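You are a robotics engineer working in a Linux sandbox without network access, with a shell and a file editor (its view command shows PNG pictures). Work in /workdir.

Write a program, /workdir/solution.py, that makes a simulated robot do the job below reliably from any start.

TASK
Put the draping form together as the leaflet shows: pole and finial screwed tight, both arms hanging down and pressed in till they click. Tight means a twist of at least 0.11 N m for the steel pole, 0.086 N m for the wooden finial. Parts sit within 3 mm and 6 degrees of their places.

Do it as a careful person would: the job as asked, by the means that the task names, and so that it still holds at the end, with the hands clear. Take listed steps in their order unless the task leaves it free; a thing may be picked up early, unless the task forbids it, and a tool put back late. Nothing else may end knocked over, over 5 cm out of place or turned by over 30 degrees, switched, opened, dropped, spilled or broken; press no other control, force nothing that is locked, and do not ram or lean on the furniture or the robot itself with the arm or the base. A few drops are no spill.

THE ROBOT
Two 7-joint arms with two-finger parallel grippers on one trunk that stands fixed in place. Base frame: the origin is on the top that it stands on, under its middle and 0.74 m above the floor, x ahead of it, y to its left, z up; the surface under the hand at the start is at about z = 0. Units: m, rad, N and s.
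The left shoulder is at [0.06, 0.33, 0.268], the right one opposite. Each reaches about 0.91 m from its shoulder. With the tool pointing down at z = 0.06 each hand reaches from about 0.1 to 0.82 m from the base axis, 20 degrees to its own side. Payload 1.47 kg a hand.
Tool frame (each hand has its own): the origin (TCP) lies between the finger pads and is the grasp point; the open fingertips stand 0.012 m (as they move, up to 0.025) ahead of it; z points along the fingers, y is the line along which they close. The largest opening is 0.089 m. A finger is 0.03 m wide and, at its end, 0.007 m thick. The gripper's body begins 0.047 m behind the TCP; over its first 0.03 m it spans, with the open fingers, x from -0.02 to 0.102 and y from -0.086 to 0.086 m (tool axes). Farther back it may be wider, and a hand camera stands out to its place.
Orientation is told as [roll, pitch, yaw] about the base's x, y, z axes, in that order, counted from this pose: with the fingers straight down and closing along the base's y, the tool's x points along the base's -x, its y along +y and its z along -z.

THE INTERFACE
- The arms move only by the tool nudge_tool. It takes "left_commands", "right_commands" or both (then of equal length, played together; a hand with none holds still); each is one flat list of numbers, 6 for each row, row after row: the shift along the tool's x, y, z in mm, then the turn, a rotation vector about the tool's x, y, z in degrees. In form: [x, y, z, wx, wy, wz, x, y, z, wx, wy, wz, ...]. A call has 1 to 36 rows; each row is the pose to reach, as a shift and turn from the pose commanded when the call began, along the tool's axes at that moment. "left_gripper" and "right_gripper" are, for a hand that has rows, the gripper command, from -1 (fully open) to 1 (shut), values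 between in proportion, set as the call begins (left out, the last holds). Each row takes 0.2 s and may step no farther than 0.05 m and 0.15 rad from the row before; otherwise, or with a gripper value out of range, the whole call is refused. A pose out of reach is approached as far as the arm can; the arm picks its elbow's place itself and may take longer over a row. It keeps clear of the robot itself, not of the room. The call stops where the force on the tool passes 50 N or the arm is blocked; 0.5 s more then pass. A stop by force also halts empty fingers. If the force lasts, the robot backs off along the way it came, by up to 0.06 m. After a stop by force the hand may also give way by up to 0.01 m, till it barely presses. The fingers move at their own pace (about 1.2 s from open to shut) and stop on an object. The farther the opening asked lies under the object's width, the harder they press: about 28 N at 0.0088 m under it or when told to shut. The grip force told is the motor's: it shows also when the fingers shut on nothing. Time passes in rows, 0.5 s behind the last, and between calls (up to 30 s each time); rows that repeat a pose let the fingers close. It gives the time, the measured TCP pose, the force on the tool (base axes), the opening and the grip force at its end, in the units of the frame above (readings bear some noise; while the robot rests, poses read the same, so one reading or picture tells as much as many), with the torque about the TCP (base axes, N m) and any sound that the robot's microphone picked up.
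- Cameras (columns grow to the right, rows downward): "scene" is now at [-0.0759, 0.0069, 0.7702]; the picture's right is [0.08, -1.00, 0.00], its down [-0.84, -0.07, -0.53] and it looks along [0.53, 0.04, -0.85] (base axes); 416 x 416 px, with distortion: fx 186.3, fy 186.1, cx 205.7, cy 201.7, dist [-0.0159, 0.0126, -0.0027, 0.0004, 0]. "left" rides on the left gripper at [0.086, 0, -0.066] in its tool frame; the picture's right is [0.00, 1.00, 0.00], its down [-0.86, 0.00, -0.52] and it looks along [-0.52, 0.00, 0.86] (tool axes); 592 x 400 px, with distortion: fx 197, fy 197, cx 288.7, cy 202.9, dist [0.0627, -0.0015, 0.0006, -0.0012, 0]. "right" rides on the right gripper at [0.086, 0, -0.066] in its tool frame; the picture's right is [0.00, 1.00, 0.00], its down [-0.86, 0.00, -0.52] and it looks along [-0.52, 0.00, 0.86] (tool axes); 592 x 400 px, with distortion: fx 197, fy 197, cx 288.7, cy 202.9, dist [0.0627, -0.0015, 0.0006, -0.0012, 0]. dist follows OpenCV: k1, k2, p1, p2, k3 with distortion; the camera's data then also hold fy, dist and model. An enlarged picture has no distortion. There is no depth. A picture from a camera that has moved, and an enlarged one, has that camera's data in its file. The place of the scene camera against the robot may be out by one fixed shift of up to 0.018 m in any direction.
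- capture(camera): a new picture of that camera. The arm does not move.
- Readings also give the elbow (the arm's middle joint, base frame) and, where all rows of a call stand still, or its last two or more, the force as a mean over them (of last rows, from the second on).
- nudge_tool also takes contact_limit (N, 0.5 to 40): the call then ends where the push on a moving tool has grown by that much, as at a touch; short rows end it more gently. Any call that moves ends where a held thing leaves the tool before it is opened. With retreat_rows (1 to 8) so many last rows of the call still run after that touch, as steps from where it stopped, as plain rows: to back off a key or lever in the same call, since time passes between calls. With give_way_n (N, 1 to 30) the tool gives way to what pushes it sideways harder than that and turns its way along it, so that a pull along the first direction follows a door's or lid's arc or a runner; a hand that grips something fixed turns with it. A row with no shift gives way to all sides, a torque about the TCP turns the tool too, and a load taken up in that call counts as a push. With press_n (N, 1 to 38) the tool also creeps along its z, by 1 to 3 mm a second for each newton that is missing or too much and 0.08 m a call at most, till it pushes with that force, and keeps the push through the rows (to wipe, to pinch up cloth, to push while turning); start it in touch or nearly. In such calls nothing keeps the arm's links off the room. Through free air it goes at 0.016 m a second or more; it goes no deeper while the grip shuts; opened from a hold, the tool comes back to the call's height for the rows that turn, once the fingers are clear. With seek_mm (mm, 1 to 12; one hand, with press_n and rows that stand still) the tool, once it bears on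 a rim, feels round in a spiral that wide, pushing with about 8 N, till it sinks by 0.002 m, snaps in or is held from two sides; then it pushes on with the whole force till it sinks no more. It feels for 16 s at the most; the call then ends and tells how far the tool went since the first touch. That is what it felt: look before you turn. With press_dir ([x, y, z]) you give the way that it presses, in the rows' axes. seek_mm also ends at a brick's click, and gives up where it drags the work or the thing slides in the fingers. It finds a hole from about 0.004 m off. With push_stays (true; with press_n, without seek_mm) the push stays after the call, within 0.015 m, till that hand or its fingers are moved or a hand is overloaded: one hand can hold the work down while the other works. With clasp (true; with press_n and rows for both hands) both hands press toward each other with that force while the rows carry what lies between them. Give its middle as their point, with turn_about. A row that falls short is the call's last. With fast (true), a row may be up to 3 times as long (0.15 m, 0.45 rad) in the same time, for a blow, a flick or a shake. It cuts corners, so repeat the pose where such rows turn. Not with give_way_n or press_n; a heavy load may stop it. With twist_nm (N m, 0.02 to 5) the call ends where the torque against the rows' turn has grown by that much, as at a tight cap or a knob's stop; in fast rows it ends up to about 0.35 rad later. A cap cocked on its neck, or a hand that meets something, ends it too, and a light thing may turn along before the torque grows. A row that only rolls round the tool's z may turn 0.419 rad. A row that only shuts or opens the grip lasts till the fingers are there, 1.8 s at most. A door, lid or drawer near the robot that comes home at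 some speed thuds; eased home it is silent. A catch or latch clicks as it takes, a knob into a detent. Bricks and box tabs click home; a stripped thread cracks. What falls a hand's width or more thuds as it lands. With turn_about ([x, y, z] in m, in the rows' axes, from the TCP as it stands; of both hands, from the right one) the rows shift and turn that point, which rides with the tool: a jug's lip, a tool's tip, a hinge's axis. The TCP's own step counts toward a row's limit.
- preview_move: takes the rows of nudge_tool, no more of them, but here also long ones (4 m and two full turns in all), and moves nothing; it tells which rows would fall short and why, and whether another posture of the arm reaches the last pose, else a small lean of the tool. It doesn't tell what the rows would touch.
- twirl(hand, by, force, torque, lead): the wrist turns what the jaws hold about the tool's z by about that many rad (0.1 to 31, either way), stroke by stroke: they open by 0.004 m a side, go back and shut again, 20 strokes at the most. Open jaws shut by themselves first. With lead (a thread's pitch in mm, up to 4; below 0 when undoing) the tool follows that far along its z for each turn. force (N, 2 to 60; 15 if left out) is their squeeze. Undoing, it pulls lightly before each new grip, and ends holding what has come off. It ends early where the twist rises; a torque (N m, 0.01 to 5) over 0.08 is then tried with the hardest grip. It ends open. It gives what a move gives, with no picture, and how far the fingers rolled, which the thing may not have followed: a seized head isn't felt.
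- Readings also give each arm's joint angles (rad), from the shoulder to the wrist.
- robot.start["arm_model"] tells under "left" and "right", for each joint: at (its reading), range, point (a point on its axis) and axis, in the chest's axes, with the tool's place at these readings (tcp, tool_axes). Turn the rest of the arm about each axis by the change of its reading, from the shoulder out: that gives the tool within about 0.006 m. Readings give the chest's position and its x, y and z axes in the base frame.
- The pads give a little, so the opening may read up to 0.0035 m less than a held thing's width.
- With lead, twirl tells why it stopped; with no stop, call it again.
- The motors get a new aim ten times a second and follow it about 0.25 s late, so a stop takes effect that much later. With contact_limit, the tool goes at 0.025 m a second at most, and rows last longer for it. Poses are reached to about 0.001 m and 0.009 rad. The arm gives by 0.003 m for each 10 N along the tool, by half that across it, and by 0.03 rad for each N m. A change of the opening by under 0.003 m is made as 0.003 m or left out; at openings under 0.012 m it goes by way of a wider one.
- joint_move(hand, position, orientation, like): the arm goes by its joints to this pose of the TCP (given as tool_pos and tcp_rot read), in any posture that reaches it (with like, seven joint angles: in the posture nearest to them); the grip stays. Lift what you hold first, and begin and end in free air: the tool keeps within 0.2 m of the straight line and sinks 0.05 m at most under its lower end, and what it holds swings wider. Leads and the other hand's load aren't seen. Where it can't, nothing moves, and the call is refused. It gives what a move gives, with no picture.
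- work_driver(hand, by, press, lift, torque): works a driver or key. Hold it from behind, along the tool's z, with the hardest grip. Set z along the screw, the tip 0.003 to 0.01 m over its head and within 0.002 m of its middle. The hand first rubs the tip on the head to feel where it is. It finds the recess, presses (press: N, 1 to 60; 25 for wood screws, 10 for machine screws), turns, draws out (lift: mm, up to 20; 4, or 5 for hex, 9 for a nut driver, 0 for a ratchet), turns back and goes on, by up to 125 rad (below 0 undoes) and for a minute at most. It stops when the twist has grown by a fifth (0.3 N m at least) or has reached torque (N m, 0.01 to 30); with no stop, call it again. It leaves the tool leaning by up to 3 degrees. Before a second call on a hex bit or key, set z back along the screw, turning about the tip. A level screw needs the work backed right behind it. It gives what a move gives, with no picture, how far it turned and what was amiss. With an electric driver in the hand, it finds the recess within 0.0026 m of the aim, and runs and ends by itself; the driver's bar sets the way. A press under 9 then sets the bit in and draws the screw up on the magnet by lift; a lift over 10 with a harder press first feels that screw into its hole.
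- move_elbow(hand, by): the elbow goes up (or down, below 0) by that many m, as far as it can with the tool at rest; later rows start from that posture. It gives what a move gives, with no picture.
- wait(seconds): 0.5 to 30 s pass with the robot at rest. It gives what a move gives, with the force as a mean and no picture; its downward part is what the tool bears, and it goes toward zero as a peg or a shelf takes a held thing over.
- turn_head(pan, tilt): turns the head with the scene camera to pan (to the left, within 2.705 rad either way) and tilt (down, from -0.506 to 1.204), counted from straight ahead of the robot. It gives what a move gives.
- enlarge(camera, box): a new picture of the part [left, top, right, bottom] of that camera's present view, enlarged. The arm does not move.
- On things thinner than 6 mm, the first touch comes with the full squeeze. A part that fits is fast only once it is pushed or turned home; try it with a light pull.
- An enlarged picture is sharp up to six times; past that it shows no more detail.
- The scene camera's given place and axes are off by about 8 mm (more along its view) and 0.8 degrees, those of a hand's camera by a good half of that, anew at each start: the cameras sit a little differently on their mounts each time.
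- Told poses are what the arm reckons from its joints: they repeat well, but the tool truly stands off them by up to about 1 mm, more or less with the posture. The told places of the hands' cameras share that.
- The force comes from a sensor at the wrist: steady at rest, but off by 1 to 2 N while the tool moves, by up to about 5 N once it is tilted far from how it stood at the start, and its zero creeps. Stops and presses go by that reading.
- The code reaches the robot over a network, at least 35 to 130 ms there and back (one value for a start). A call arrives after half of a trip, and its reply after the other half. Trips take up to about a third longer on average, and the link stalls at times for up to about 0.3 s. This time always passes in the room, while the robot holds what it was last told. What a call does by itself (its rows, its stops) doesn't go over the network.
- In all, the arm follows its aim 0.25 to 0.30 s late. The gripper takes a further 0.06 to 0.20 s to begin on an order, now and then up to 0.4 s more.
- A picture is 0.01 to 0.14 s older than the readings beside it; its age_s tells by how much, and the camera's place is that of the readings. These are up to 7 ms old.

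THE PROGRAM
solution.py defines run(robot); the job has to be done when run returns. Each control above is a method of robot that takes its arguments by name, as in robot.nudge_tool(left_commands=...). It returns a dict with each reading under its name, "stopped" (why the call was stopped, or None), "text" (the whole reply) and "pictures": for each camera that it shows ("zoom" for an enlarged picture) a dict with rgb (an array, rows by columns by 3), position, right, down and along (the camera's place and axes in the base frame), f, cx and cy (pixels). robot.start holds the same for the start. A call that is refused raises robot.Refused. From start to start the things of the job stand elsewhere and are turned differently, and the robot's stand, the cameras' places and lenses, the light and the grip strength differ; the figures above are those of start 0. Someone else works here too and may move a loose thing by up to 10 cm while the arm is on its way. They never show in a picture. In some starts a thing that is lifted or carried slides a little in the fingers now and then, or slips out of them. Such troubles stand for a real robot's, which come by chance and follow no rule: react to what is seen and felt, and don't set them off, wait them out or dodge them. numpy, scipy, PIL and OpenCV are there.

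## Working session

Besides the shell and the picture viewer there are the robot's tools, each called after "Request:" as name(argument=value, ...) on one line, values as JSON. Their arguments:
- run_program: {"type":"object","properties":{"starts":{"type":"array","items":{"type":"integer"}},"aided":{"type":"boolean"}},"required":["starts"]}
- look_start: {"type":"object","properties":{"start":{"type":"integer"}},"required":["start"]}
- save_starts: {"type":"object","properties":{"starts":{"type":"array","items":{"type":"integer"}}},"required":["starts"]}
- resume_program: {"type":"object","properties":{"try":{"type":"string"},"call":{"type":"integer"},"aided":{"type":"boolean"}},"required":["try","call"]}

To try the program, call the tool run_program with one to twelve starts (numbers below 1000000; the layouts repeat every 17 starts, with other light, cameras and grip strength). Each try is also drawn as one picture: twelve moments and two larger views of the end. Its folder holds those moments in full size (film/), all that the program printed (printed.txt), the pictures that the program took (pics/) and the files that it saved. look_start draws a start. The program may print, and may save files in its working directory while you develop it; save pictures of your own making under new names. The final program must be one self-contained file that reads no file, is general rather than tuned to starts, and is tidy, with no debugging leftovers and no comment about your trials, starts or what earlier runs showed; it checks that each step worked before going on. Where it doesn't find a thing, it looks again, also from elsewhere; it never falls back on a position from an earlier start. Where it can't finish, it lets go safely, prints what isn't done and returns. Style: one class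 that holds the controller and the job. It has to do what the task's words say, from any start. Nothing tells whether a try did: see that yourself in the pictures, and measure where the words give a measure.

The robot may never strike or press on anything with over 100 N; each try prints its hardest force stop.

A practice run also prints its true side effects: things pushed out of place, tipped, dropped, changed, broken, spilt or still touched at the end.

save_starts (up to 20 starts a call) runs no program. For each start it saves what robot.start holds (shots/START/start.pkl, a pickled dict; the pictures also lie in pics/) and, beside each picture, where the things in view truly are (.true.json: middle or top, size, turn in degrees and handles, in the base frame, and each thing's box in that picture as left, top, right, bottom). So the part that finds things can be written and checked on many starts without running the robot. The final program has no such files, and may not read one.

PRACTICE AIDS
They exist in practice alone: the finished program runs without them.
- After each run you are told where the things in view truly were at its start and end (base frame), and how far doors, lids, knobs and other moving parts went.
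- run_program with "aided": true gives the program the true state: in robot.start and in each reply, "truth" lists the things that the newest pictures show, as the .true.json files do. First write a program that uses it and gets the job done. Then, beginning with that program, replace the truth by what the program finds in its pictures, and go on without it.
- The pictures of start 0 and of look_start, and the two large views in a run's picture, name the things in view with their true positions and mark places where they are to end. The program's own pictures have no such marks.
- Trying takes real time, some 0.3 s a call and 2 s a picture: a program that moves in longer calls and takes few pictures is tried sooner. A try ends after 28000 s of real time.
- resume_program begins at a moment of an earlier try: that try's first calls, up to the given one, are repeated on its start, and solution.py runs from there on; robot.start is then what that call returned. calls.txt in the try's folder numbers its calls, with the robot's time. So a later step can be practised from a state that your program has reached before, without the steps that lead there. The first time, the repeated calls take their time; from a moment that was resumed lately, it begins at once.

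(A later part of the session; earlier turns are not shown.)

```bash
cd /workdir; cat src/00_head.py src/05_shapes.py src/07_parts.py src/10_class.py src/20_robot.py
```

```text
"""Puts the draping form together: pole, pincushion, cage, torso, neck plate, finial and both arms."""
from types import SimpleNamespace

import cv2
import numpy as np
from scipy import ndimage
from scipy.spatial.transform import Rotation

HANDS = ('left', 'right')
OTHER = {'left': 'right', 'right': 'left'}
X, Y, Z = np.eye(3)
DEG = np.pi / 180
MM = 1e-3
FULL_OPENING = 0.089
PLAY = 0.012


# Poses are 4 x 4 matrices; lengths are in metres and angles in radians.

def unit(vector):
    vector = np.asarray(vector, float)
    return vector / np.maximum(np.linalg.norm(vector, axis=-1, keepdims=True), 1e-12)


def shift(*offset):
    pose = np.eye(4)
    pose[:3, 3] = offset[0] if len(offset) == 1 else offset
    return pose


def turn(rotation_vector):
    pose = np.eye(4)
    pose[:3, :3] = Rotation.from_rotvec(np.array(rotation_vector, float)).as_matrix()
    return pose


def frame(origin, z_axis, y_hint):
    """The pose with this origin and z axis whose y axis lies nearest to the hint."""
    pose = shift(origin)
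    pose[:3, 2] = unit(z_axis)
    pose[:3, 0] = unit(np.cross(y_hint, pose[:3, 2]))
    pose[:3, 1] = np.cross(pose[:3, 2], pose[:3, 0])
    return pose


def inverse(pose):
    return np.linalg.inv(pose)


def place(pose, points):
    return np.asarray(points, float) @ pose[:3, :3].T + pose[:3, 3]


def rotation_vector(pose):
    return Rotation.from_matrix(pose[..., :3, :3]).as_rotvec()


def heading(angle):
    return np.array([np.cos(angle), np.sin(angle), 0.0])


def bearing(vector):
    return float(np.arctan2(vector[1], vector[0]))


def roll_pitch_yaw(pose):
    yaw = bearing(pose[:3, 0])
    rest = turn(-Z * yaw) @ pose
    return [bearing((rest[1, 1], -rest[1, 2])), bearing((rest[0, 0], -rest[2, 0])), yaw]


def angle_between(first, second):
    return float(np.arccos(np.clip(unit(first) @ unit(second), -1, 1)))


def blend(first, second, share):
    """The pose that share of the straight way from the first pose to the second."""
    step = inverse(first) @ second
    return first @ shift(step[:3, 3] * share) @ turn(rotation_vector(step) * share)


def cylinder(low, high, radius, pose=np.eye(4)):
    """A solid for collision checks: its pose, half sizes and the rounding of its upright edges."""
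    return pose @ shift(0, 0, (low + high) / 2), (0, 0, (high - low) / 2), radius


def box(low, high, pose=np.eye(4)):
    low, high = np.array(low, float), np.array(high, float)
    return pose @ shift((low + high) / 2), tuple((high - low) / 2), 0


def fingertip_reach(opening):
    """How far the fingertips stand ahead of the TCP; they swing forward as they close."""
    return 0.012 + 0.055 * (np.sqrt(1 - ((opening / 2 - 0.009) / 0.055) ** 2) - 0.764)


FINGERS_DOWN = np.diag([-1.0, 1.0, -1.0, 1.0])
HAND_CAMERA = frame((0.086, 0, -0.066), (-0.5183, 0, 0.8552), (-0.8552, 0, -0.5183))

# The right arm as balls (link, x, y, z, radius), stretched upward and counted from its shoulder.
ARM_BALLS = np.array([
    (0, 0, 0, -.24, .064), (0, 0, 0, -.16, .052), (1, 0, 0, -.08, .052), (1, 0, 0, 0, .06), (1, 0, .05, 0, .055),
    (2, 0, .097, 0, .058), (2, 0, .097, .06, .052), (2, 0, .095, .125, .056), (2, 0, .05, .135, .048),
    (2, 0, 0, .15, .052), (3, .005, 0, .22, .05), (3, .0525, 0, .293, .058), (4, .0525, -.075, .293, .056),
    (4, .015, -.08, .345, .05), (4, -.025, -.07, .39, .053), (4, -.025, 0, .41, .052), (5, -.025, 0, .47, .048),
    (5, -.025, -.005, .525, .048), (5, -.025, -.05, .575, .041), (5, -.025, -.06, .6355, .042),
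    (6, -.025, 0, .6355, .047), (6, -.065, 0, .655, .05), (6, -.101, 0, .635, .047), (6, -.101, 0, .69, .045)])

# The gripper's body, camera and fittings as balls (x, y, z, radius) in the tool frame.
HAND_BALLS = np.array(
    [(0, y, -.067, .027) for y in (-.028, 0, .028)] + [(0, y, -.098, .033) for y in (-.022, .022)]
    + [(0, y, -.132, .038) for y in (-.014, .014)] + [(0, y, -.165, .04) for y in (-.012, .012)]
    + [(.091, 0, -.08, .019), (.07, 0, -.096, .011), (.05, 0, -.11, .012)]
    + [(-.044, y, z, .015) for y in (-.008, .008) for z in (-.088, -.107)])

# The post that carries the head.
POST = [cylinder(0, .09, .055), box((-.16, -.036, .08), (.062, .036, .11)),
        box((-.018, -.018, 0), (.018, .018, .66), shift(0, 0, .1) @ turn(-Y * 13.5 * DEG)),
        box((-.22, -.08, .68), (-.04, .08, .86))]



def loft(rings, crease=30 * DEG):
    """A skin over closed rings of points: its triangles, and its edges with the normals on either side."""
    rings = np.asarray(rings, float)
    after = np.roll(rings, -1, axis=1)
    normals = unit(np.cross(after[1:] - rings[:-1], rings[1:] - after[:-1]))
    triangles = np.concatenate([np.stack([rings[:-1], after[:-1], after[1:]], 2),
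                                np.stack([rings[:-1], after[1:], rings[1:]], 2)]).reshape(-1, 3, 3)
    edges = np.concatenate([np.stack([rings[1:-1], after[1:-1], normals[:-1], normals[1:]], 2),
                            np.stack([rings[:-1], rings[1:], np.roll(normals, 1, axis=1), normals], 2)]).reshape(-1, 4, 3)
    return SimpleNamespace(triangles=triangles, edges=edges,
                           sharp=(edges[:, 2] * edges[:, 3]).sum(axis=1) < np.cos(crease))


def lathe(profile, pose=np.eye(4), sides=32, crease=30 * DEG):
    """A turned shape from (radius, height) pairs in mm, listed from the bottom outward and up."""
    angles = np.arange(sides) * 2 * np.pi / sides
    return loft([place(pose, np.c_[radius * np.cos(angles), radius * np.sin(angles), np.full(sides, height)] * MM)
                 for radius, height in profile], crease)


def slab(low, high, pose=np.eye(4)):
    """A box between two corners given in mm."""
    corners = np.array([(low[0], low[1]), (high[0], low[1]), (high[0], high[1]), (low[0], high[1])], float)
    middle = np.tile(corners.mean(axis=0), (4, 1))
    return loft([place(pose, np.c_[ring, np.full(4, height)] * MM)
                 for ring, height in ((middle, low[2]), (corners, low[2]), (corners, high[2]), (middle, high[2]))])


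def joined(*skins):
    return SimpleNamespace(**{field: np.concatenate([getattr(skin, field) for skin in skins])
                              for field in ('triangles', 'edges', 'sharp')})

def moved(skin, pose):
    edges = np.concatenate([place(pose, skin.edges[:, :2]), skin.edges[:, 2:] @ pose[:3, :3].T], axis=1)
    return SimpleNamespace(triangles=place(pose, skin.triangles), edges=edges, sharp=skin.sharp)


def rod(start, end, radius):
    start, end = np.array(start, float), np.array(end, float)
    length = np.linalg.norm(end - start)
    return lathe([(radius, 0), (radius, length)], frame(start * MM, end - start, (.3, 1, 0)), sides=6, crease=np.pi)


def hoop(radius, height, across, upward, sides=32):
    angles = np.arange(10) * np.pi / 4
    return lathe(np.c_[radius + across * np.cos(angles), height + upward * np.sin(angles)], sides=sides, crease=np.pi)


def torso_body():
    """The torso's skin: oval sections with the bust on the side of -y."""
    angles = np.arange(36) * np.pi / 18
    rings = []
    for z, width, depth in (
            (0, 0, 0), (0, 55.8, 39.4), (20, 57.7, 40.7), (40, 54.2, 37.9), (60, 48.1, 33.3), (85, 39.8, 27.1),
            (100, 40.1, 27.8), (120, 44.5, 31), (131, 46.9, 32.6), (142, 48.8, 34.2), (153, 50.2, 34.9),
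            (165, 51.7, 32.9), (185, 52.3, 26.4), (200, 50.8, 21.5), (209, 39, 18.6), (215, 24.6, 18.4),
            (221, 18, 17.9), (230, 17.3, 17.3), (245.3, 17, 17), (245.3, 0, 0)):
        x, y = width * np.cos(angles), depth * np.sin(angles)
        bust = 12.6 * np.exp(-((np.abs(x) - 20.2) / 14.75) ** 2 - ((z - 142.7) / 17.55) ** 2)
        rings.append(np.c_[x, y - bust * (y < 0), np.full(len(x), z)] * MM)
    return loft(rings, 50 * DEG)


def circle_of_balls(count, distance, height, radius):
    return [(*(distance * heading(2 * np.pi * index / count) + height * Z), radius) for index in range(count)]


def part(skins, solids, balls=(), colour='steel', grain=3, rests=(np.eye(4),), period=360):
    """A thing: its looks, its solids for keeping clear of it, and balls round it for when it is carried.

    The grain is how finely it is searched for, in mm. It can come to rest in the attitudes of rests, and
    upright it looks the same again after a turn by the period, in degrees."""
    skin = joined(*skins)
    points = np.unique(skin.triangles.reshape(-1, 3).round(4), axis=0)
    first, second, third = skin.triangles.transpose(1, 0, 2)
    areas = np.linalg.norm(np.cross(second - first, third - first), axis=1)
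    random = np.random.default_rng(0)
    chosen = skin.triangles[random.choice(len(areas), 48, p=areas / areas.sum())]
    middle = (points.min(axis=0) + points.max(axis=0)) / 2
    return SimpleNamespace(
        skin=skin, solids=solids, balls=balls, colour=colour, grain=grain * MM, rests=rests, period=period * DEG,
        points=points, middle=middle, radius=np.linalg.norm(points - middle, axis=1).max(),
        samples=np.einsum('nk,nka->na', random.dirichlet((1, 1, 1), 48), chosen))


def tipped(*angles):
    return [turn(Y * angle * DEG) for angle in angles]


# Colours as the logarithms of red over green, blue over green and green, less those of the table; and their spreads.
COLOURS = {
    'table': ((0, 0, -.1), (.055, .035, .45)), 'linen': ((.21, -.28, .1), (.11, .06, .45)),
    'paper': ((.21, -.14, .35), (.055, .04, .3)), 'wood': ((.47, -.36, -.55), (.12, .14, .55)),
    'brass': ((.44, -1.15, -.1), (.14, .28, .7)), 'velvet': ((1.05, 0, -.85), (.25, .13, .5)),
    'iron': ((.15, -.1, -1), (.07, .06, .4)), 'steel': ((.1, -.06, -.4), (.1, .07, .7))}

TABLE_SIZE = np.array([1.4, 0.85])
LEAN = shift(0, -.0965, .007) @ turn(-X * 30 * DEG)
SOCKETS = [turn(Z * side) @ frame((.064, 0, .186), -X, Y) for side in (0, np.pi)]
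LIMB = shift(0, 0, -.0129) @ turn(Y * 86.8 * DEG)
PARTS = {
    'foot': part(
        [lathe([(0, 0), (69.5, 0), (69.5, 6.5), (46.3, 13.6), (20.6, 18.4), (18.3, 22.2), (15.1, 29.7), (0, 29.7)],
               sides=48, crease=50 * DEG), lathe([(4, 29.7), (4, 39), (3, 42.5), (0, 42.5)], sides=16, crease=50 * DEG)],
        [cylinder(0, .012, .07), cylinder(0, .018, .05), cylinder(0, .043, .02)], colour='iron', grain=5, period=0),
    'pole': part(
        [lathe([(0, 0), (12.4, 0), (12.4, 15), (7.5, 15), (7.5, 124.5), (5, 124.5), (5, 202.8), (3.5, 205.3), (0, 205.3)],
               sides=24, crease=50 * DEG)],
        [cylinder(0, .015, .0125), cylinder(0, .125, .0075), cylinder(0, .206, .005)],
        [(0, 0, .01, .014)] + [(0, 0, z, .009) for z in np.arange(.035, .2, .02)], rests=tipped(0, 92.3), period=0),
    'ring': part(
        [lathe([(9, 7), (9, 0), (27.1, 0), (27.1, 7), (9, 7)]), hoop(18.1, 13.4, 9.4, 10.9)],
        [cylinder(0, .024, .0275)], circle_of_balls(8, .016, .012, .013), 'velvet', rests=tipped(0, 180), period=0),
    'cage': part(
        [lathe([(5.6, 70), (5.6, 62.2), (12.1, 62.2), (12.1, 78), (6.8, 78), (5.6, 76.8), (5.6, 70)], sides=24, crease=40 * DEG),
         hoop(46.6, 57.5, 2, 2), hoop(56.8, 1.9, 2, 2)]
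        + [rod(inner * heading(angle) + high * Z, outer * heading(angle) + low * Z, 1.9)
           for angle in np.arange(6) * np.pi / 3 for inner, high, outer, low in ((11, 66.2, 46.6, 57.5), (46.6, 57.5, 56.8, 1.9))],
        [cylinder(0, .03, .059), cylinder(0, .062, .053), cylinder(0, .078, .0125)],
        circle_of_balls(10, .041, .014, .02) + circle_of_balls(8, .033, .046, .02), period=60),
    'plate': part(
        [lathe([(3.5, 4), (3.5, 0), (18.6, 0), (16.5, 8.3), (15.8, 9), (4.1, 9), (3.5, 8.4), (3.5, 4)], crease=35 * DEG)],
        [cylinder(0, .009, .0187)], circle_of_balls(6, .012, .005, .008), 'brass', 2, tipped(0, 180), 0),
    'finial': part(
        [lathe([(3.4, 8), (3.4, 1), (4.1, 0), (9, 0), (9.6, .6), (7, 10.1), (12, 16), (13.55, 23.1), (11.6, 31.1),
                (7, 35.5), (3.85, 38.6), (2, 41.3), (0, 41.8)], crease=42 * DEG)],
        [cylinder(0, .042, .007), cylinder(0, .01, .0096), cylinder(.014, .034, .0136)],
        [(0, 0, .006, .011), (0, 0, .025, .017)], 'wood', 2, tipped(0, 80, 133), 0),
    'torso': part(
        [torso_body(), lathe([(2.9, 245.3), (2.9, 260.5), (1.6, 262), (0, 262)], sides=12, crease=60 * DEG)]
        + [lathe([(0, 8), (4.25, 8), (4.25, 1), (5, 0), (13.6, 0), (14.2, 2), (16.5, 8), (16.5, 22)], socket) for socket in SOCKETS],
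        [(shift(0, 0, .03), (.017, 0, .03), .041), (shift(0, 0, .09), (.014, 0, .03), .033),
         (shift(0, -.005, .145), (.014, 0, .027), .041), (shift(0, 0, .191), (.042, 0, .02), .028),
         cylinder(.2, .246, .0185), cylinder(.24, .262, .003)],
        [(x, 0, z, radius) for side in (-1, 1) for x, z, radius in (
            (side * .02, .04, .042), (side * .012, .09, .033), (side * .015, .14, .045), (side * .04, .187, .03))]
        + [(0, 0, .232, .023)] + [(1.7 * x, y, z, r) for x, y, z, r in circle_of_balls(8, .024, .014, .018)],
        'linen', 6),
    'arm': part(
        [lathe([(0, -169), (6.85, -169), (9.6, -130), (10.75, -105), (10.5, -85), (12.05, -45), (13.2, -15), (13.4, 2),
                (12.8, 5.5), (11.5, 9), (7.9, 13.2), (4.3, 15.2), (0, 15.9)], LIMB, sides=24, crease=50 * DEG),
         lathe([(10.8, -4.1), (10.8, 0), (4, 0), (4, 7.7), (2.8, 9.1), (0, 9.1)], sides=20, crease=50 * DEG)],
        [cylinder(-.085, .016, .0133, LIMB), cylinder(-.169, -.085, .011, LIMB), cylinder(-.004, .009, .006)],
        [(*place(LIMB, (0, 0, z)), .014) for z in np.linspace(-.16, .003, 9)] + [(0, 0, .003, .008)], 'linen', 5,
        [turn(Y * -2.1 * DEG) @ turn(X * roll * DEG) @ turn(Y * 3.2 * DEG) for roll in (-30, 30)]),
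    'block': part([slab((-60, -35, 0), (60, 35, 16))], [box((-.06, -.035, 0), (.06, .035, .0145)),
                                                       box((-.04, -.01, 0), (.045, .01, .03))], colour='wood', grain=4, period=180),
    'leaflet': part([slab((-210, 0, 0), (210, 4, 297), LEAN), slab((-210, -90, 0), (210, 96, 3))],
                    [box((-.215, -.008, -.01), (.215, .02, .3), LEAN), box((-.215, -.02, 0), (.215, .1, .13))],
                    colour='paper', grain=14),
    'outline': SimpleNamespace(solids=[cylinder(0, .39, .072), cylinder(0, .47, .02)]),
}
THINGS = ('foot', 'leaflet', 'torso', 'block', 'pole', 'cage', 'ring', 'finial', 'plate', 'arm 1', 'arm 2')
ORDER = ('pole', 'ring', 'cage', 'torso', 'plate', 'finial', 'arm 1', 'arm 2')
TOP_HEAVY = ('pole', 'torso')
VANTAGES = (('scene', None), ('left', (.2, .08, 0)), ('left', (.25, .32, 0)), ('left', (.45, .1, 0)),
            ('right', (.2, -.15, 0)), ('right', (.45, -.25, 0)))

# Where a part that lies on its side is held to tip it up: height along its axis, width, and depth behind the fingertips.
TIPPING = {'finial': (.023, .027, .006), 'pole': (.08, .015, .005), 'ring': (.012, .054, .008), 'plate': (.004, .036, .005)}


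AROUND = np.arange(24) * np.pi / 12


def grip(height, width, depth, tilt=0, aside=0, turns=AROUND, penalty=0, at=np.eye(4)):
    """Ways to hold a thing, from all the sides in turns, at a point that lies depth behind the fingertips.
< truncated lines 290-568 >
...s(flat @ scenery.inward[:, axis, :3].T + scenery.inward[:, axis, 3]) - scenery.halves[:, axis]
                   for axis in range(3))
        side = np.sqrt(np.maximum(x, 0) ** 2 + np.maximum(y, 0) ** 2) + np.minimum(np.maximum(x, y), 0)
        side -= scenery.roundings
        outside = np.sqrt(np.maximum(side, 0) ** 2 + np.maximum(z, 0) ** 2)
        return (outside + np.minimum(np.maximum(side, z), 0)).reshape(*np.shape(points)[:-1], -1)

    def situation(self, hand, opening=None, load='as now', touching=(), things=None, other='as now'):
        """What a hand has to keep clear of. Its fingers and load may touch the things named in touching.

        Other gives the balls of the other arm; None stands for as much of it as cannot get out of the way."""
        load = self.held[hand] if isinstance(load, str) else load
        balls, working = self.hand_balls(self.opening(hand) if opening is None else opening, load)
        scenery = self.scenery(things)
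        return SimpleNamespace(
            hand=hand, balls=balls, working=working, scenery=scenery, close=bool(touching),
            allowed=100 * np.outer(working, np.isin(scenery.names, touching)).astype(np.float32),
            other=self.standing_balls(OTHER[hand]) if isinstance(other, str) else other or self.column(OTHER[hand]),
            meeting='hand' in touching, tall=any(name in TOP_HEAVY for name in (*touching[:1], *(load or ())[:1])))

    def column(self, hand):
        """The balls round the part of an arm that stays where it is."""
        return self.arms[hand].balls[:4], ARM_BALLS[:4, 4]

    def hand_room(self, situation, tools):
        """The room that the gripper alone has to spare at each of these poses; the other arm's links get a wide berth."""
        balls, (others, radii), margin = situation.balls, situation.other, 0.002 if situation.close else 0.02
        centres = np.einsum('nab,sb->nsa', tools[:, :3, :3], balls[:, :3]) + tools[:, None, :3, 3]
        room = (self.distances(centres, situation.scenery) + situation.allowed).min(axis=2) - margin
        gaps = self.gaps(centres, others) - radii - np.where(radii > HAND_BALLS[:, 3].max(), 0.029, margin + 0.004)
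        room = np.minimum(room, gaps.min(axis=2) + 100 * situation.working * situation.meeting)
        return (room - balls[:, 3]).min(axis=1)

    @staticmethod
    def gaps(first, second):
        square = (first ** 2).sum(-1)[..., None] + (second ** 2).sum(-1)[..., None, :]
        return np.sqrt(np.maximum(square - 2 * first @ np.swapaxes(second, -1, -2), 0))

    def room(self, situation, postures):
        """The room that the whole arm has to spare in each posture, beyond its safety margins."""
        if len(postures) > 200:
            return np.concatenate([self.room(situation, postures[start:start + 200])
                                   for start in range(0, len(postures), 200)])
        centres, radii, link = self.arm_balls(situation.hand, postures, situation.balls)
        moving = np.flatnonzero((link >= 2) & (link < 8))
        room = self.distances(centres[:, moving], situation.scenery).min(axis=2) - 0.02
        gaps = self.gaps(centres[:, moving], situation.other[0]) - situation.other[1]
        room = np.minimum(room, gaps.min(axis=2) - 0.025)
        room = (room - radii[moving]).min(axis=1)
        inner = np.flatnonzero(link <= 5)
        apart = (link[:, None] - link[inner] >= 3) & ((link[:, None] > 5) | (link[inner] <= 1) | (link[:, None] == 5))
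        margin = 0.02 + (link[:, None] == 8) * np.array([.009, .009, 0, 0, 0, -.015])[link[inner]]
        own = self.gaps(centres, centres[:, inner]) - radii[:, None] - radii[inner] - margin
        tools = self.links(situation.hand, postures)[:, 8]
        return np.minimum.reduce([room, own[:, apart].min(axis=1), self.hand_room(situation, tools)])

    # ---- Planning ----

    def rate(self, hand, tracks, situations, tries=14):
        """Finds the best posture for each track, a row of tool poses with one situation for each.

        Gives the postures at the first pose and their costs, which are infinite where no posture can follow."""
        tracks = np.array(tracks)
        best, costs = np.zeros((max(len(tracks), 1), 7)), np.full(max(len(tracks), 1), np.inf)
        if not len(tracks):
            return best, costs
        rooms = np.min([self.hand_room(situation, tracks[:, index]) for index, situation in enumerate(situations)], 0)
        owner = np.flatnonzero(rooms > 0)
        if not len(owner):
            return best, costs
        tries = max(tries, 3 * tries // len(owner))
        postures, owner = self.seeds(hand, tracks[owner, 0], tries).reshape(-1, 7), np.repeat(owner, tries)
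        first, worst = None, np.zeros(len(owner))
        limits = self.arms[hand].limits
        for index, situation in enumerate(situations):
            moved, fine, freedom = self.solve(hand, tracks[owner, index], postures, 15 if index else 40)
            if index:
                fine &= np.abs(moved - postures).max(axis=1) < 0.9
            room = np.full(len(owner), -1.0)
            if fine.any():
                room[fine] = self.room(situation, moved[fine])
            slack = np.minimum(moved - limits[:, 0], limits[:, 1] - moved).min(axis=1)
            worst = np.maximum(worst, 2 * np.maximum(1 - room / 0.03, 0) ** 2 + 6 * np.maximum(0.6 - slack, 0)
                               + 60 * np.maximum(0.07 - freedom, 0) + np.maximum(np.abs(moved[:, 2]) - 1, 0)
                               + 1.5 * (moved[:, 5] < 0))
            keep = (room > 0) & (freedom > 0.02) & ~(situation.tall & (moved[:, 5] < 0.3))
            first = (moved if first is None else first)[keep]
            postures, owner, worst = moved[keep], owner[keep], worst[keep]
            if not len(owner):
                return best, costs
        total = worst + 0.15 * np.abs(first - self.joints(hand)) @ (1.5, 1.5, 1.5, 1, 1, 1, 0.5)
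        for posture in self.shunned[hand]:
            total += 1.5 * (np.abs(postures - posture)[:, :6].max(axis=1) < 0.5)
        for index in np.argsort(-total):
            best[owner[index]], costs[owner[index]] = first[index], total[index]
        return best, costs

    def lean(self, hand, postures):
        """For each posture, the turn that would bring a load upright that must not swing in the fingers."""
        if self.held[hand] is None or self.held[hand][0] not in TOP_HEAVY or self.load_pose(hand)[2, 2] < 0.9:
            return np.zeros((len(postures), 3))
        up = self.links(hand, postures)[:, 8, :3, :3] @ self.held[hand][1][:3, 2]
        return unit(np.cross(up, Z)) * np.arccos(np.clip(up[:, 2:], -1, 1))

    def levelled(self, hand, postures):
        """The nearest postures in which such a load hangs upright."""
        lean = self.lean(hand, postures)
        if not lean.any():
            return postures
        tools = self.links(hand, postures)[:, 8]
        tools[:, :3, :3] = Rotation.from_rotvec(lean).as_matrix() @ tools[:, :3, :3]
        return self.solve(hand, tools, postures, 6)[0]

    def find_path(self, situation, start, goal):
        """A free way through joint space, as a short list of postures; empty if there is none."""
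        weights = np.array([0.7, 0.7, 0.55, 0.55, 0.35, 0.35, 0.15])
        ends = np.minimum(self.room(situation, np.array([start, goal])), 0) - 1e-4
        limits = self.arms[situation.hand].limits + (0.2, -0.2)

        def free_part(first, second):
            count = int(np.linalg.norm((second - first) * weights) / 0.015) + 2
            postures = self.levelled(situation.hand, first + np.linspace(0, 1, count)[1:, None] * (second - first))
            least = sum(end * (np.linalg.norm((postures - posture) * weights, axis=1) < 0.12)
                        for end, posture in zip(ends, (start, goal)))
            blocked = np.flatnonzero((self.room(situation, postures) < least)
                                     | (np.abs(np.diff(postures, axis=0, prepend=[first])).max(axis=1) > 0.5)
                                     | (np.linalg.norm(self.lean(situation.hand, postures), axis=1) > 0.1))
            return postures[:max(blocked[0] - 1, 0)] if len(blocked) else postures, not len(blocked)

        def trace(tree, index):
            return [] if index < 0 else trace(tree, tree[index][1]) + [tree[index][0]]

        def grow(tree, target, longest):
            lengths = np.linalg.norm((np.array([node for node, _ in tree]) - target) * weights, axis=1)
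            near = int(lengths.argmin())
            share = min(1, longest / max(lengths[near], 1e-9))
            postures, whole = free_part(tree[near][0], tree[near][0] + share * (target - tree[near][0]))
            if len(postures):
                tree.append((postures[-1], near))
            return len(postures) > 0, whole and share == 1

        if free_part(start, goal)[1]:
            return [start, goal]
        trees = [(start, -1)], [(goal, -1)]
        for attempt in range(500):
            target = start + self.random.uniform() * (goal - start) + self.random.normal(0, 0.5 + attempt / 200, 7)
            tree, opposite = trees[attempt % 2], trees[1 - attempt % 2]
            if grow(tree, np.clip(target, *limits.T), 0.35)[0] and grow(opposite, tree[-1][0], 9)[1]:
                break
        else:
            return []
        path = trace(trees[0], len(trees[0]) - 1) + trace(trees[1], len(trees[1]) - 1)[::-1][1:]
        for _ in range(2):
            inner = [first + share * (second - first) for first, second in zip(path, path[1:]) for share in (0, 1 / 3, 2 / 3)]
            dense = [path[0], *self.levelled(situation.hand, np.array(inner[1:])), path[-1]]
            path, index = [dense[0]], 0
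            while index < len(dense) - 1:
                index = next((far for far in range(len(dense) - 1, index + 1, -1)
                              if free_part(dense[index], dense[far])[1]), index + 1)
                path.append(dense[index])
            path.reverse()
        return path

    def legs(self, hand, first, second):
        """Splits a joint move until the tool stays near the straight line, and its load upright, in each piece."""
        postures = first + np.linspace(0, 1, 13)[:, None] * (second - first)
        points = self.links(hand, postures)[:, 8, :3, 3]
        stray = np.linalg.norm(points - np.linspace(points[0], points[-1], 13), axis=1).max()
        sink = min(points[0, 2], points[-1, 2]) - points[:, 2].min()
        lean = np.linalg.norm(self.lean(hand, postures), axis=1)
        span = np.abs(second - first).max()
        if span < 0.15 or (stray < 0.1 and sink < 0.025 and span < 1.6 and lean.max() < max(lean[0], lean[-1]) + 0.05):
            return [second]
        middle = self.levelled(hand, postures[6:7])[0]
        return self.legs(hand, first, middle) + self.legs(hand, middle, second)

    def travel(self, hand, posture, goal=None):
        """Takes the arm round all obstacles to a posture; tells whether it got there."""
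        for berth, insist in ((0.015, False), (0.04, False), (0.015, True), (0, True), (0, True)):
            situation = self.situation(hand)
            situation.scenery.roundings += berth
            path = self.find_path(situation, self.joints(hand), posture)
            stops = [stop for first, second in zip(path, path[1:]) for stop in self.legs(hand, first, second)]
            if stops and all(self.swing(hand, stop, goal if stop is stops[-1] else None, insist) for stop in stops):
                return True
        return False

    def swing(self, hand, posture, pose, insist):
        """One joint move; tells whether the arm ended as planned. If it is refused, insisting makes it in short rows."""
        pose = self.links(hand, posture[None])[0, 8] if pose is None else pose
        try:
            reply = self.call('joint_move', hand=hand, position=pose[:3, 3].tolist(), like=posture.tolist(),
                              orientation=roll_pitch_yaw(pose @ FINGERS_DOWN))
        except self.robot.Refused as refusal:
            self.note('REFUSED', insist, self.joints(hand), posture)
            stops = np.linspace(self.joints(hand), posture, int(np.abs(posture - self.joints(hand)).max() / 0.15) + 2)[1:]
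            return insist and all(self.arrived(hand, stop, self.glide(hand, tool, step=0.03))
                                  for stop, tool in zip(stops, [*self.links(hand, stops)[:-1, 8], pose]))
        self.aim_at(hand, pose)
        return self.arrived(hand, posture, reply)

    def arrived(self, hand, posture, reply):
        """Whether a move through free air has left the whole arm where it was planned to be."""
        self.berths[hand] = self.aims[hand].copy()
        planned, reached = (self.standing_balls(hand, angles)[0] for angles in (posture, None))
        if reply['stopped'] or np.abs(planned - reached).max() > 0.03: self.note('STRAYED', reply['stopped'], posture, self.joints(hand))
        if reply['stopped']:
            raise Setback(f'the {hand} arm was stopped on its way')
        return np.abs(planned - reached).max() < 0.03

    def go_to_best(self, hand, tracks, situations, penalties=0):
        """Travels to the first pose of the cheapest track that can be reached and gives its index, or None."""
        postures, costs = self.rate(hand, tracks, situations, 14 if len(tracks) > 60 else 28)
        costs = costs + penalties
        self.note('  best', hand, len(costs), np.isfinite(costs).sum(), costs.min(), postures[costs.argmin()])
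        for index in np.argsort(costs)[:5]:
            if np.isfinite(costs[index]) and self.travel(hand, postures[index], tracks[index][0]):
                return index
        return None

    def track_balls(self, hand, tracks, situations, penalties=0, tries=28):
        """The cost of following the cheapest of the tracks, and the balls of the arm all along it."""
        postures, costs = self.rate(hand, tracks, situations, tries)
        best = np.argmin(costs + penalties)
        if not np.isfinite(costs[best]):
            return np.inf, self.column(hand)
        self.hints[hand] = postures[best]
        postures = self.solve(hand, np.array(tracks[best]), np.tile(postures[best], (len(situations), 1)), 30)[0]
        centres, radii, _ = self.arm_balls(hand, postures, situations[-1].balls)
        return (costs + penalties)[best], (centres.reshape(-1, 3), np.tile(radii, len(postures)))

    def approach(self, hand, tracks, situations, penalties=0):
        """Like go_to_best, after the other hand has made way."""
        for situation in situations:
            situation.other = self.column(OTHER[hand])
        cost, balls = self.track_balls(hand, tracks, situations, penalties)
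        if not np.isfinite(cost):
            return None
        self.park(OTHER[hand], balls)
        for situation in situations:
            situation.other = self.standing_balls(OTHER[hand])
        return self.go_to_best(hand, tracks, situations, penalties)
```

```bash
cd /workdir; sed -n 118,170p src/07_parts.py; cat src/10_class.py; sed -n 1,200p src/20_robot.py
```

```text
TOP_HEAVY = ('pole', 'torso')
VANTAGES = (('scene', None), ('left', (.2, .08, 0)), ('left', (.25, .32, 0)), ('left', (.45, .1, 0)),
            ('right', (.2, -.15, 0)), ('right', (.45, -.25, 0)))

# Where a part that lies on its side is held to tip it up: height along its axis, width, and depth behind the fingertips.
TIPPING = {'finial': (.023, .027, .006), 'pole': (.08, .015, .005), 'ring': (.012, .054, .008), 'plate': (.004, .036, .005)}


AROUND = np.arange(24) * np.pi / 12


def grip(height, width, depth, tilt=0, aside=0, turns=AROUND, penalty=0, at=np.eye(4)):
    """Ways to hold a thing, from all the sides in turns, at a point that lies depth behind the fingertips.

    The hand leans by tilt, camera up if that is positive; aside moves the point along the pads to their lower edge."""
    tool = shift(0, 0, height) @ FINGERS_DOWN @ turn(Y * tilt * DEG) @ shift(
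        aside * np.sign(tilt), 0, depth - fingertip_reach(width))
    return SimpleNamespace(tools=np.array([at @ turn(Z * angle) @ tool for angle in turns]), width=width, penalty=penalty)


GRIPS = {
    'pole': [grip(.2053, .010, .038)],
    'collar': [grip(.0105, .025, .005, tilt, .009) for tilt in (-42, -52, 60, 72)],
    'ring': [grip(.012, .054, .006, -41, .006), grip(.012, .054, .006, 61, .004)],
    'cage': [grip(.0735, .024, .0045, tilt, .008, AROUND[::4]) for tilt in (35, -35, 50)],
    'torso': [grip(.2453, .034, .022)] + [grip(.235, .034, .010, tilt, .004, penalty=1) for tilt in (30, -30)],
    'plate': [grip(.009, .036, .0075)] + [grip(.0045, .036, .001, tilt, .011, penalty=8) for tilt in (25, -25, 40, -40)],
    'finial': [grip(.023, .027, .015)],
    'stop': [grip(.187, 0, 0, side * tilt, -.015 * (tilt < 90), [np.pi * (side < 0)], at=turn(Z * angle) @ shift(.049, 0, 0))
             for tilt in (50, 70, 90) for side in (1, -1) for angle in AROUND if abs(np.sin(angle)) > 0.7],
    'neck': [grip(.2453 - abs(tilt) * 6e-5, .037, .011, tilt, turns=np.array([-90, 90]) * DEG + skew * DEG, penalty=abs(skew) / 15)
             for tilt in (0, 30, -30, 55, -55, 80, -80) for skew in (0, 15, -15, 30, -30)],
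    'shoulder': [grip(-.003, .026, .007, side * tilt, -.005 * np.cos(tilt * DEG), [np.pi * (side < 0)], (90 - tilt) / 20,
                      at=frame((0, 0, -.0129), X, Y)) for tilt in (90, 70, 50) for side in (1, -1)],
    'limb': [grip(0, .023, .008, turns=[0], at=shift(place(LIMB, (0, 0, -.08))))],
}

# For a disc that lies upside down: how one hand picks it up, and how the other takes it over from the far side.
TURNOVERS = {'ring': (grip(.012, .054, .009, at=shift(0, 0, .024) @ turn(X * np.pi)), grip(.012, .054, .009, turns=[np.pi / 2])),
             'plate': (grip(.009, .036, .0075, at=shift(0, 0, .009) @ turn(X * np.pi)), grip(.009, .036, .0075, turns=[np.pi / 2]))}

POLE_SHOULDER = 0.1095
THREADS = {'pole': 0.0034, 'finial': 0.006}

# For each part of the stack: what it sits on and how high, and how far above its seat it meets that part's tip.
SEATS = {'pole': ('foot', .030, .0125), 'ring': ('pole', .015, .1903), 'cage': ('pole', .0623, .0808),
         'torso': ('pole', .1403, .065), 'plate': ('torso', .2453, .0167), 'finial': ('torso', .2543, .0077)}



class Setback(Exception):
    """A step did not work out as it should."""


class DrapingFormJob:
    """Sees, plans and moves both arms to put the draping form together."""

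    def __init__(self, robot):
        self.robot = robot
        self.now = {key: value for key, value in robot.start.items() if key != 'pictures'}
        self.random = np.random.default_rng(0)
        self.arms = {hand: self.read_arm(hand) for hand in HANDS}
        self.aims = {hand: self.tool(hand) for hand in HANDS}
        self.mounts = {camera: np.eye(4) for camera in (*HANDS, 'scene')}
        self.lenses = dict(robot.start['pictures'])
        self.things = {}
        self.form = ['foot']
        self.held = {hand: None for hand in HANDS}
        self.girths = {hand: 0.0 for hand in HANDS}
        self.table = np.eye(4)
        self.walls = []
        self.lost = set()
        self.dropped = set()
        self.overviews = {}
        self.hints = {hand: self.joints(hand) for hand in HANDS}
        self.pressing = None
        self.berths = dict(self.aims)
        self.shunned = {hand: [] for hand in HANDS}

    def note(self, *words):
        pass

    @staticmethod
    def kind(name):
        return PARTS[name.split()[0]]

    # ---- Talking to the robot ----

    def call(self, control, **arguments):
        reply = getattr(self.robot, control)(**arguments)
        self.now.update({key: value for key, value in reply.items() if key != 'pictures'})
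        for hand, load in self.held.items():
            if load is not None and self.opening(hand) < 0.6 * self.girths[hand]:
                self.held[hand], self.aims[hand] = None, self.tool(hand)
                self.things[load[0]] = self.fallen(load[0], self.tool(hand) @ load[1])
                self.dropped.add(load[0])
                raise Setback(f'the {load[0]} slipped out of the fingers')
        return reply

    def tool(self, hand):
        rotation = np.eye(4)
        rotation[:3, :3] = Rotation.from_euler('xyz', self.now[hand + '_tcp_rot']).as_matrix()
        return shift(self.now[hand + '_tool_pos']) @ rotation @ FINGERS_DOWN

    def joints(self, hand):
        return np.array(self.now[hand + '_joint angles'], float)

    def opening(self, hand):
        return self.now[hand + '_grip_width']

    def force(self, hand):
        return np.array(self.now[hand + '_force'], float)

    def nudge(self, hand, rows, **options):
        """Plays rows, given as poses in the tool's present frame, and keeps track of where the arm is aimed."""
        numbers = [np.r_[row[:3, 3] / MM, rotation_vector(row) / DEG] for row in rows]
        reply = self.call('nudge_tool', **{hand + '_commands': np.ravel(numbers).tolist()}, **options)
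        self.aim_at(hand, self.aims[hand] @ rows[-1])
        if reply['stopped'] or 'press_n' in options:
            self.aims[hand][:3, 3] = self.tool(hand)[:3, 3]
        return reply

    def aim_at(self, hand, pose):
        error = inverse(pose) @ self.tool(hand)
        near = np.linalg.norm(error[:3, 3]) < 0.03 and np.linalg.norm(rotation_vector(error)) < 0.025
        self.aims[hand] = pose.copy() if near else self.tool(hand)
        if np.linalg.norm(error[:3, 3]) > 0.004:
            self.aims[hand][:3, 3] = self.tool(hand)[:3, 3]

    def glide(self, hand, goal, step=0.02, rest=0, **options):
        """Moves the tool straight to a pose; the reply tells whether something stopped it."""
        way = inverse(self.aims[hand]) @ goal
        count = int(np.ceil(max(np.linalg.norm(way[:3, 3]) / step, np.linalg.norm(rotation_vector(way)) / 0.1, 1)))
        rows = [blend(np.eye(4), way, min(index / count, 1)) for index in range(1, count + rest + 1)]
        while True:
            reply = self.nudge(hand, rows[:36], **options)
            if len(rows) <= 36 or reply['stopped']:
                return reply
            rows = [inverse(rows[35]) @ row for row in rows[36:]]

    def slide(self, hand, offset, **options):
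        """Shifts the tool by an offset in the base frame."""
        return self.glide(hand, shift(offset) @ self.aims[hand], **options)

    def slide_both(self, offsets):
        """Shifts both tools at once, each by a small offset in the base frame."""
        reply = self.call('nudge_tool', **{
            hand + '_commands': np.r_[offset @ self.aims[hand][:3, :3] / MM, 0, 0, 0].tolist() * 2
            for hand, offset in offsets.items()})
        for hand, offset in offsets.items():
            self.aims[hand] = shift(offset) @ self.aims[hand]
        return reply

    def rest(self, hand):
        return self.nudge(hand, [np.eye(4)] * 2)

    def steer(self, hand, point, target, slack=0.5 * MM):
        """Brings a point that rides with the tool onto a target, as nearly as the friction in the joints allows."""
        for share in (1, 0.8, 0.6):
            error = target - place(self.tool(hand), point)
            if np.linalg.norm(error) < slack:
                break
            self.slide(hand, share * error, step=0.01, rest=1)

    def set_opening(self, hand, width):
        command = float(np.clip(1 - 2 * width / FULL_OPENING, -1, 1))
        return self.nudge(hand, [np.eye(4)], **{hand + '_gripper': command})

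    # ---- Kinematics ----

    def read_arm(self, hand):
        """The arm's joints as twists about its stretched posture."""
        model = self.now['arm_model'][hand]
        chest = shift(self.now['chest position'])
        chest[:3, :3] = np.array(self.now['chest axes']).T
        tool = shift(model['tcp'])
        tool[:3, :3] = Rotation.from_matrix(np.array(model['tool_axes']).T).as_matrix()
        undo, points, axes, twists = chest, [], [], []
        for point, axis, angle in zip(model['point'], unit(model['axis']), model['at']):
            points.append(place(undo, point))
            axes.append(undo[:3, :3] @ axis)
            undo = undo @ shift(point) @ turn(-angle * axis) @ inverse(shift(point))
            twist = np.zeros((4, 4))
            twist[:3, :3] = np.cross(np.eye(3), axes[-1])
            twist[:3, 3] = np.cross(points[-1], axes[-1])
            twists.append(twist)
        mirror = np.array([1, 1 if hand == 'right' else -1, 1])
        limits = np.array(model['range'])
        limits[1, 0] = max(limits[1, 0], -1.3)
        return SimpleNamespace(points=np.array(points), axes=np.array(axes), twists=np.array(twists),
                               tool=undo @ tool, limits=limits,
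                               balls=points[0] + ARM_BALLS[:, 1:4] * mirror)

    def links(self, hand, postures):
        """For each posture, how each link has moved from the stretched one; the last entry is the tool's pose."""
        arm = self.arms[hand]
        poses = np.empty((len(postures), 9, 4, 4))
        poses[:, 0] = np.eye(4)
        for joint, twist in enumerate(arm.twists):
            angle = postures[:, joint, None, None]
            poses[:, joint + 1] = poses[:, joint] @ (
                np.eye(4) + np.sin(angle) * twist + (1 - np.cos(angle)) * (twist @ twist))
        poses[:, 8] = poses[:, 7] @ arm.tool
        return poses

    def solve(self, hand, goals, postures, rounds):
        """Moves each posture to its goal; gives the postures, which of them arrived and how freely they move."""
        arm = self.arms[hand]
        postures, busy = postures.copy(), np.arange(len(postures))
        freedom = np.zeros(len(postures))
        for _ in range(rounds):
            poses = self.links(hand, postures[busy])
            tool = poses[:, 8]
            error = np.c_[goals[busy, :3, 3] - tool[:, :3, 3],
                          0.25 * rotation_vector(goals[busy, :3, :3] @ tool[:, :3, :3].transpose(0, 2, 1))]
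            axes = np.einsum('njab,jb->nja', poses[:, :7, :3, :3], arm.axes)
            points = np.einsum('njab,jb->nja', poses[:, :7, :3, :3], arm.points) + poses[:, :7, :3, 3]
            jacobian = np.concatenate([np.cross(axes, tool[:, None, :3, 3] - points), 0.25 * axes], axis=2)
            square = jacobian.transpose(0, 2, 1) @ jacobian
            done = np.linalg.norm(error, axis=1) < 3e-4
            if done.any():
                freedom[busy[done]] = np.sqrt(np.maximum(np.linalg.eigvalsh(square[done])[:, 0], 1e-12))
            busy = busy[~done]
            if not len(busy):
                break
            step = (jacobian[~done] @ np.linalg.solve(square[~done] + 4e-4 * np.eye(6), error[~done, :, None]))[..., 0]
            step *= np.minimum(1, 0.5 / np.abs(step).max(axis=1, keepdims=True))
            postures[busy] = np.clip(postures[busy] + step, arm.limits[:, 0] + 0.2, arm.limits[:, 1] - 0.2)
        return postures, freedom > 0, freedom

    def seeds(self, hand, goals, count):
        """Starting postures for each goal: the present one, the last one planned, and random ones with the elbow up."""
        arm = self.arms[hand]
        wrist = goals[:, :3, 3] - 0.25 * goals[:, :3, 2] - arm.points[0]
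        seeds = self.random.uniform((-.9, -.8, -.9, .8, -2.8, -1.2, -2.8), (.9, .8, .9, 2.6, 2.8, 2.6, 2.8),
                                    (len(goals), count, 7))
        seeds[:, :, 0] += np.arctan2(wrist[:, 1], wrist[:, 0])[:, None] * arm.axes[0, 2]
        seeds[:, 0], seeds[:, 1] = self.joints(hand), self.hints[hand]
        return seeds

    # ---- Keeping clear ----

    def hand_balls(self, opening, load=None):
        """Balls round the gripper in the tool frame, and which of them are meant to touch the work."""
        half, tip = opening / 2, fingertip_reach(opening)
        body = [ball for side in (-1, 1) for ball in (
            (0, side * (half + .009), tip - .05, .015), (0, side * (half * .5 + .022), -.046, .016),
            (0, side * (half * .72 + .044), -.05 - half * .3, .012))]
        fingers = [(x, side * (half + y), tip - z, radius) for side in (-1, 1) for x in (-.008, .008)
                   for y, z, radius in ((.004, .007, .007), (.007, .019, .009), (.007, .033, .009))]
        if load is not None:
            name, grip = load
            balls = np.array(self.kind(name).balls, float)
            fingers += np.c_[place(grip, balls[:, :3]), balls[:, 3]].tolist()
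        balls = np.vstack([HAND_BALLS, body, fingers])
        return balls, np.arange(len(balls)) >= len(balls) - len(fingers)

    def arm_balls(self, hand, postures, hand_balls):
        """Centres and radii of all balls of an arm, and the link of each."""
        link = np.r_[ARM_BALLS[:, 0].astype(int), np.full(len(hand_balls), 8)]
        poses = self.links(hand, postures)[:, link]
        local = np.vstack([self.arms[hand].balls, hand_balls[:, :3]])
        centres = np.einsum('nsab,sb->nsa', poses[..., :3, :3], local) + poses[..., :3, 3]
        return centres, np.r_[ARM_BALLS[:, 4], hand_balls[:, 3]], link

    def standing_balls(self, hand, posture=None, balls=None):
        """Centres and radii of an arm's balls, with its load, as it stands now or in the given posture."""
        posture = self.joints(hand) if posture is None else posture
        balls = self.hand_balls(self.opening(hand), self.held[hand])[0] if balls is None else balls
        centres, radii, _ = self.arm_balls(hand, posture[None], balls)
        return centres[0], radii

    def scenery(self, things=None):
        """All solids as arrays, the table last, with the name of the thing that each belongs to."""
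        solids = [('room', solid) for solid in POST + self.walls]
        if self.lost:
            height = max(self.kind(name).points[:, 2].max() for name in self.lost) + 0.016
            solids += [('unseen', box((.25, -.9, 0), (.9, .9, height))), ('unseen', box((.05, -.11, 0), (.9, .11, height)))]
        for name, pose in {**self.things, **(things or {})}.items():
            if pose is not None:
                solids += [(name, (pose @ local, half, rounding)) for local, half, rounding in self.kind(name).solids]
        solids.append(('table', box((-2, -2, -1), (2, 2, 0))))
        return SimpleNamespace(names=np.array([name for name, _ in solids]),
                               inward=np.array([inverse(solid[0])[:3] for _, solid in solids], np.float32),
                               halves=np.array([solid[1] for _, solid in solids], np.float32),
                               roundings=np.array([solid[2] for _, solid in solids], np.float32))
```

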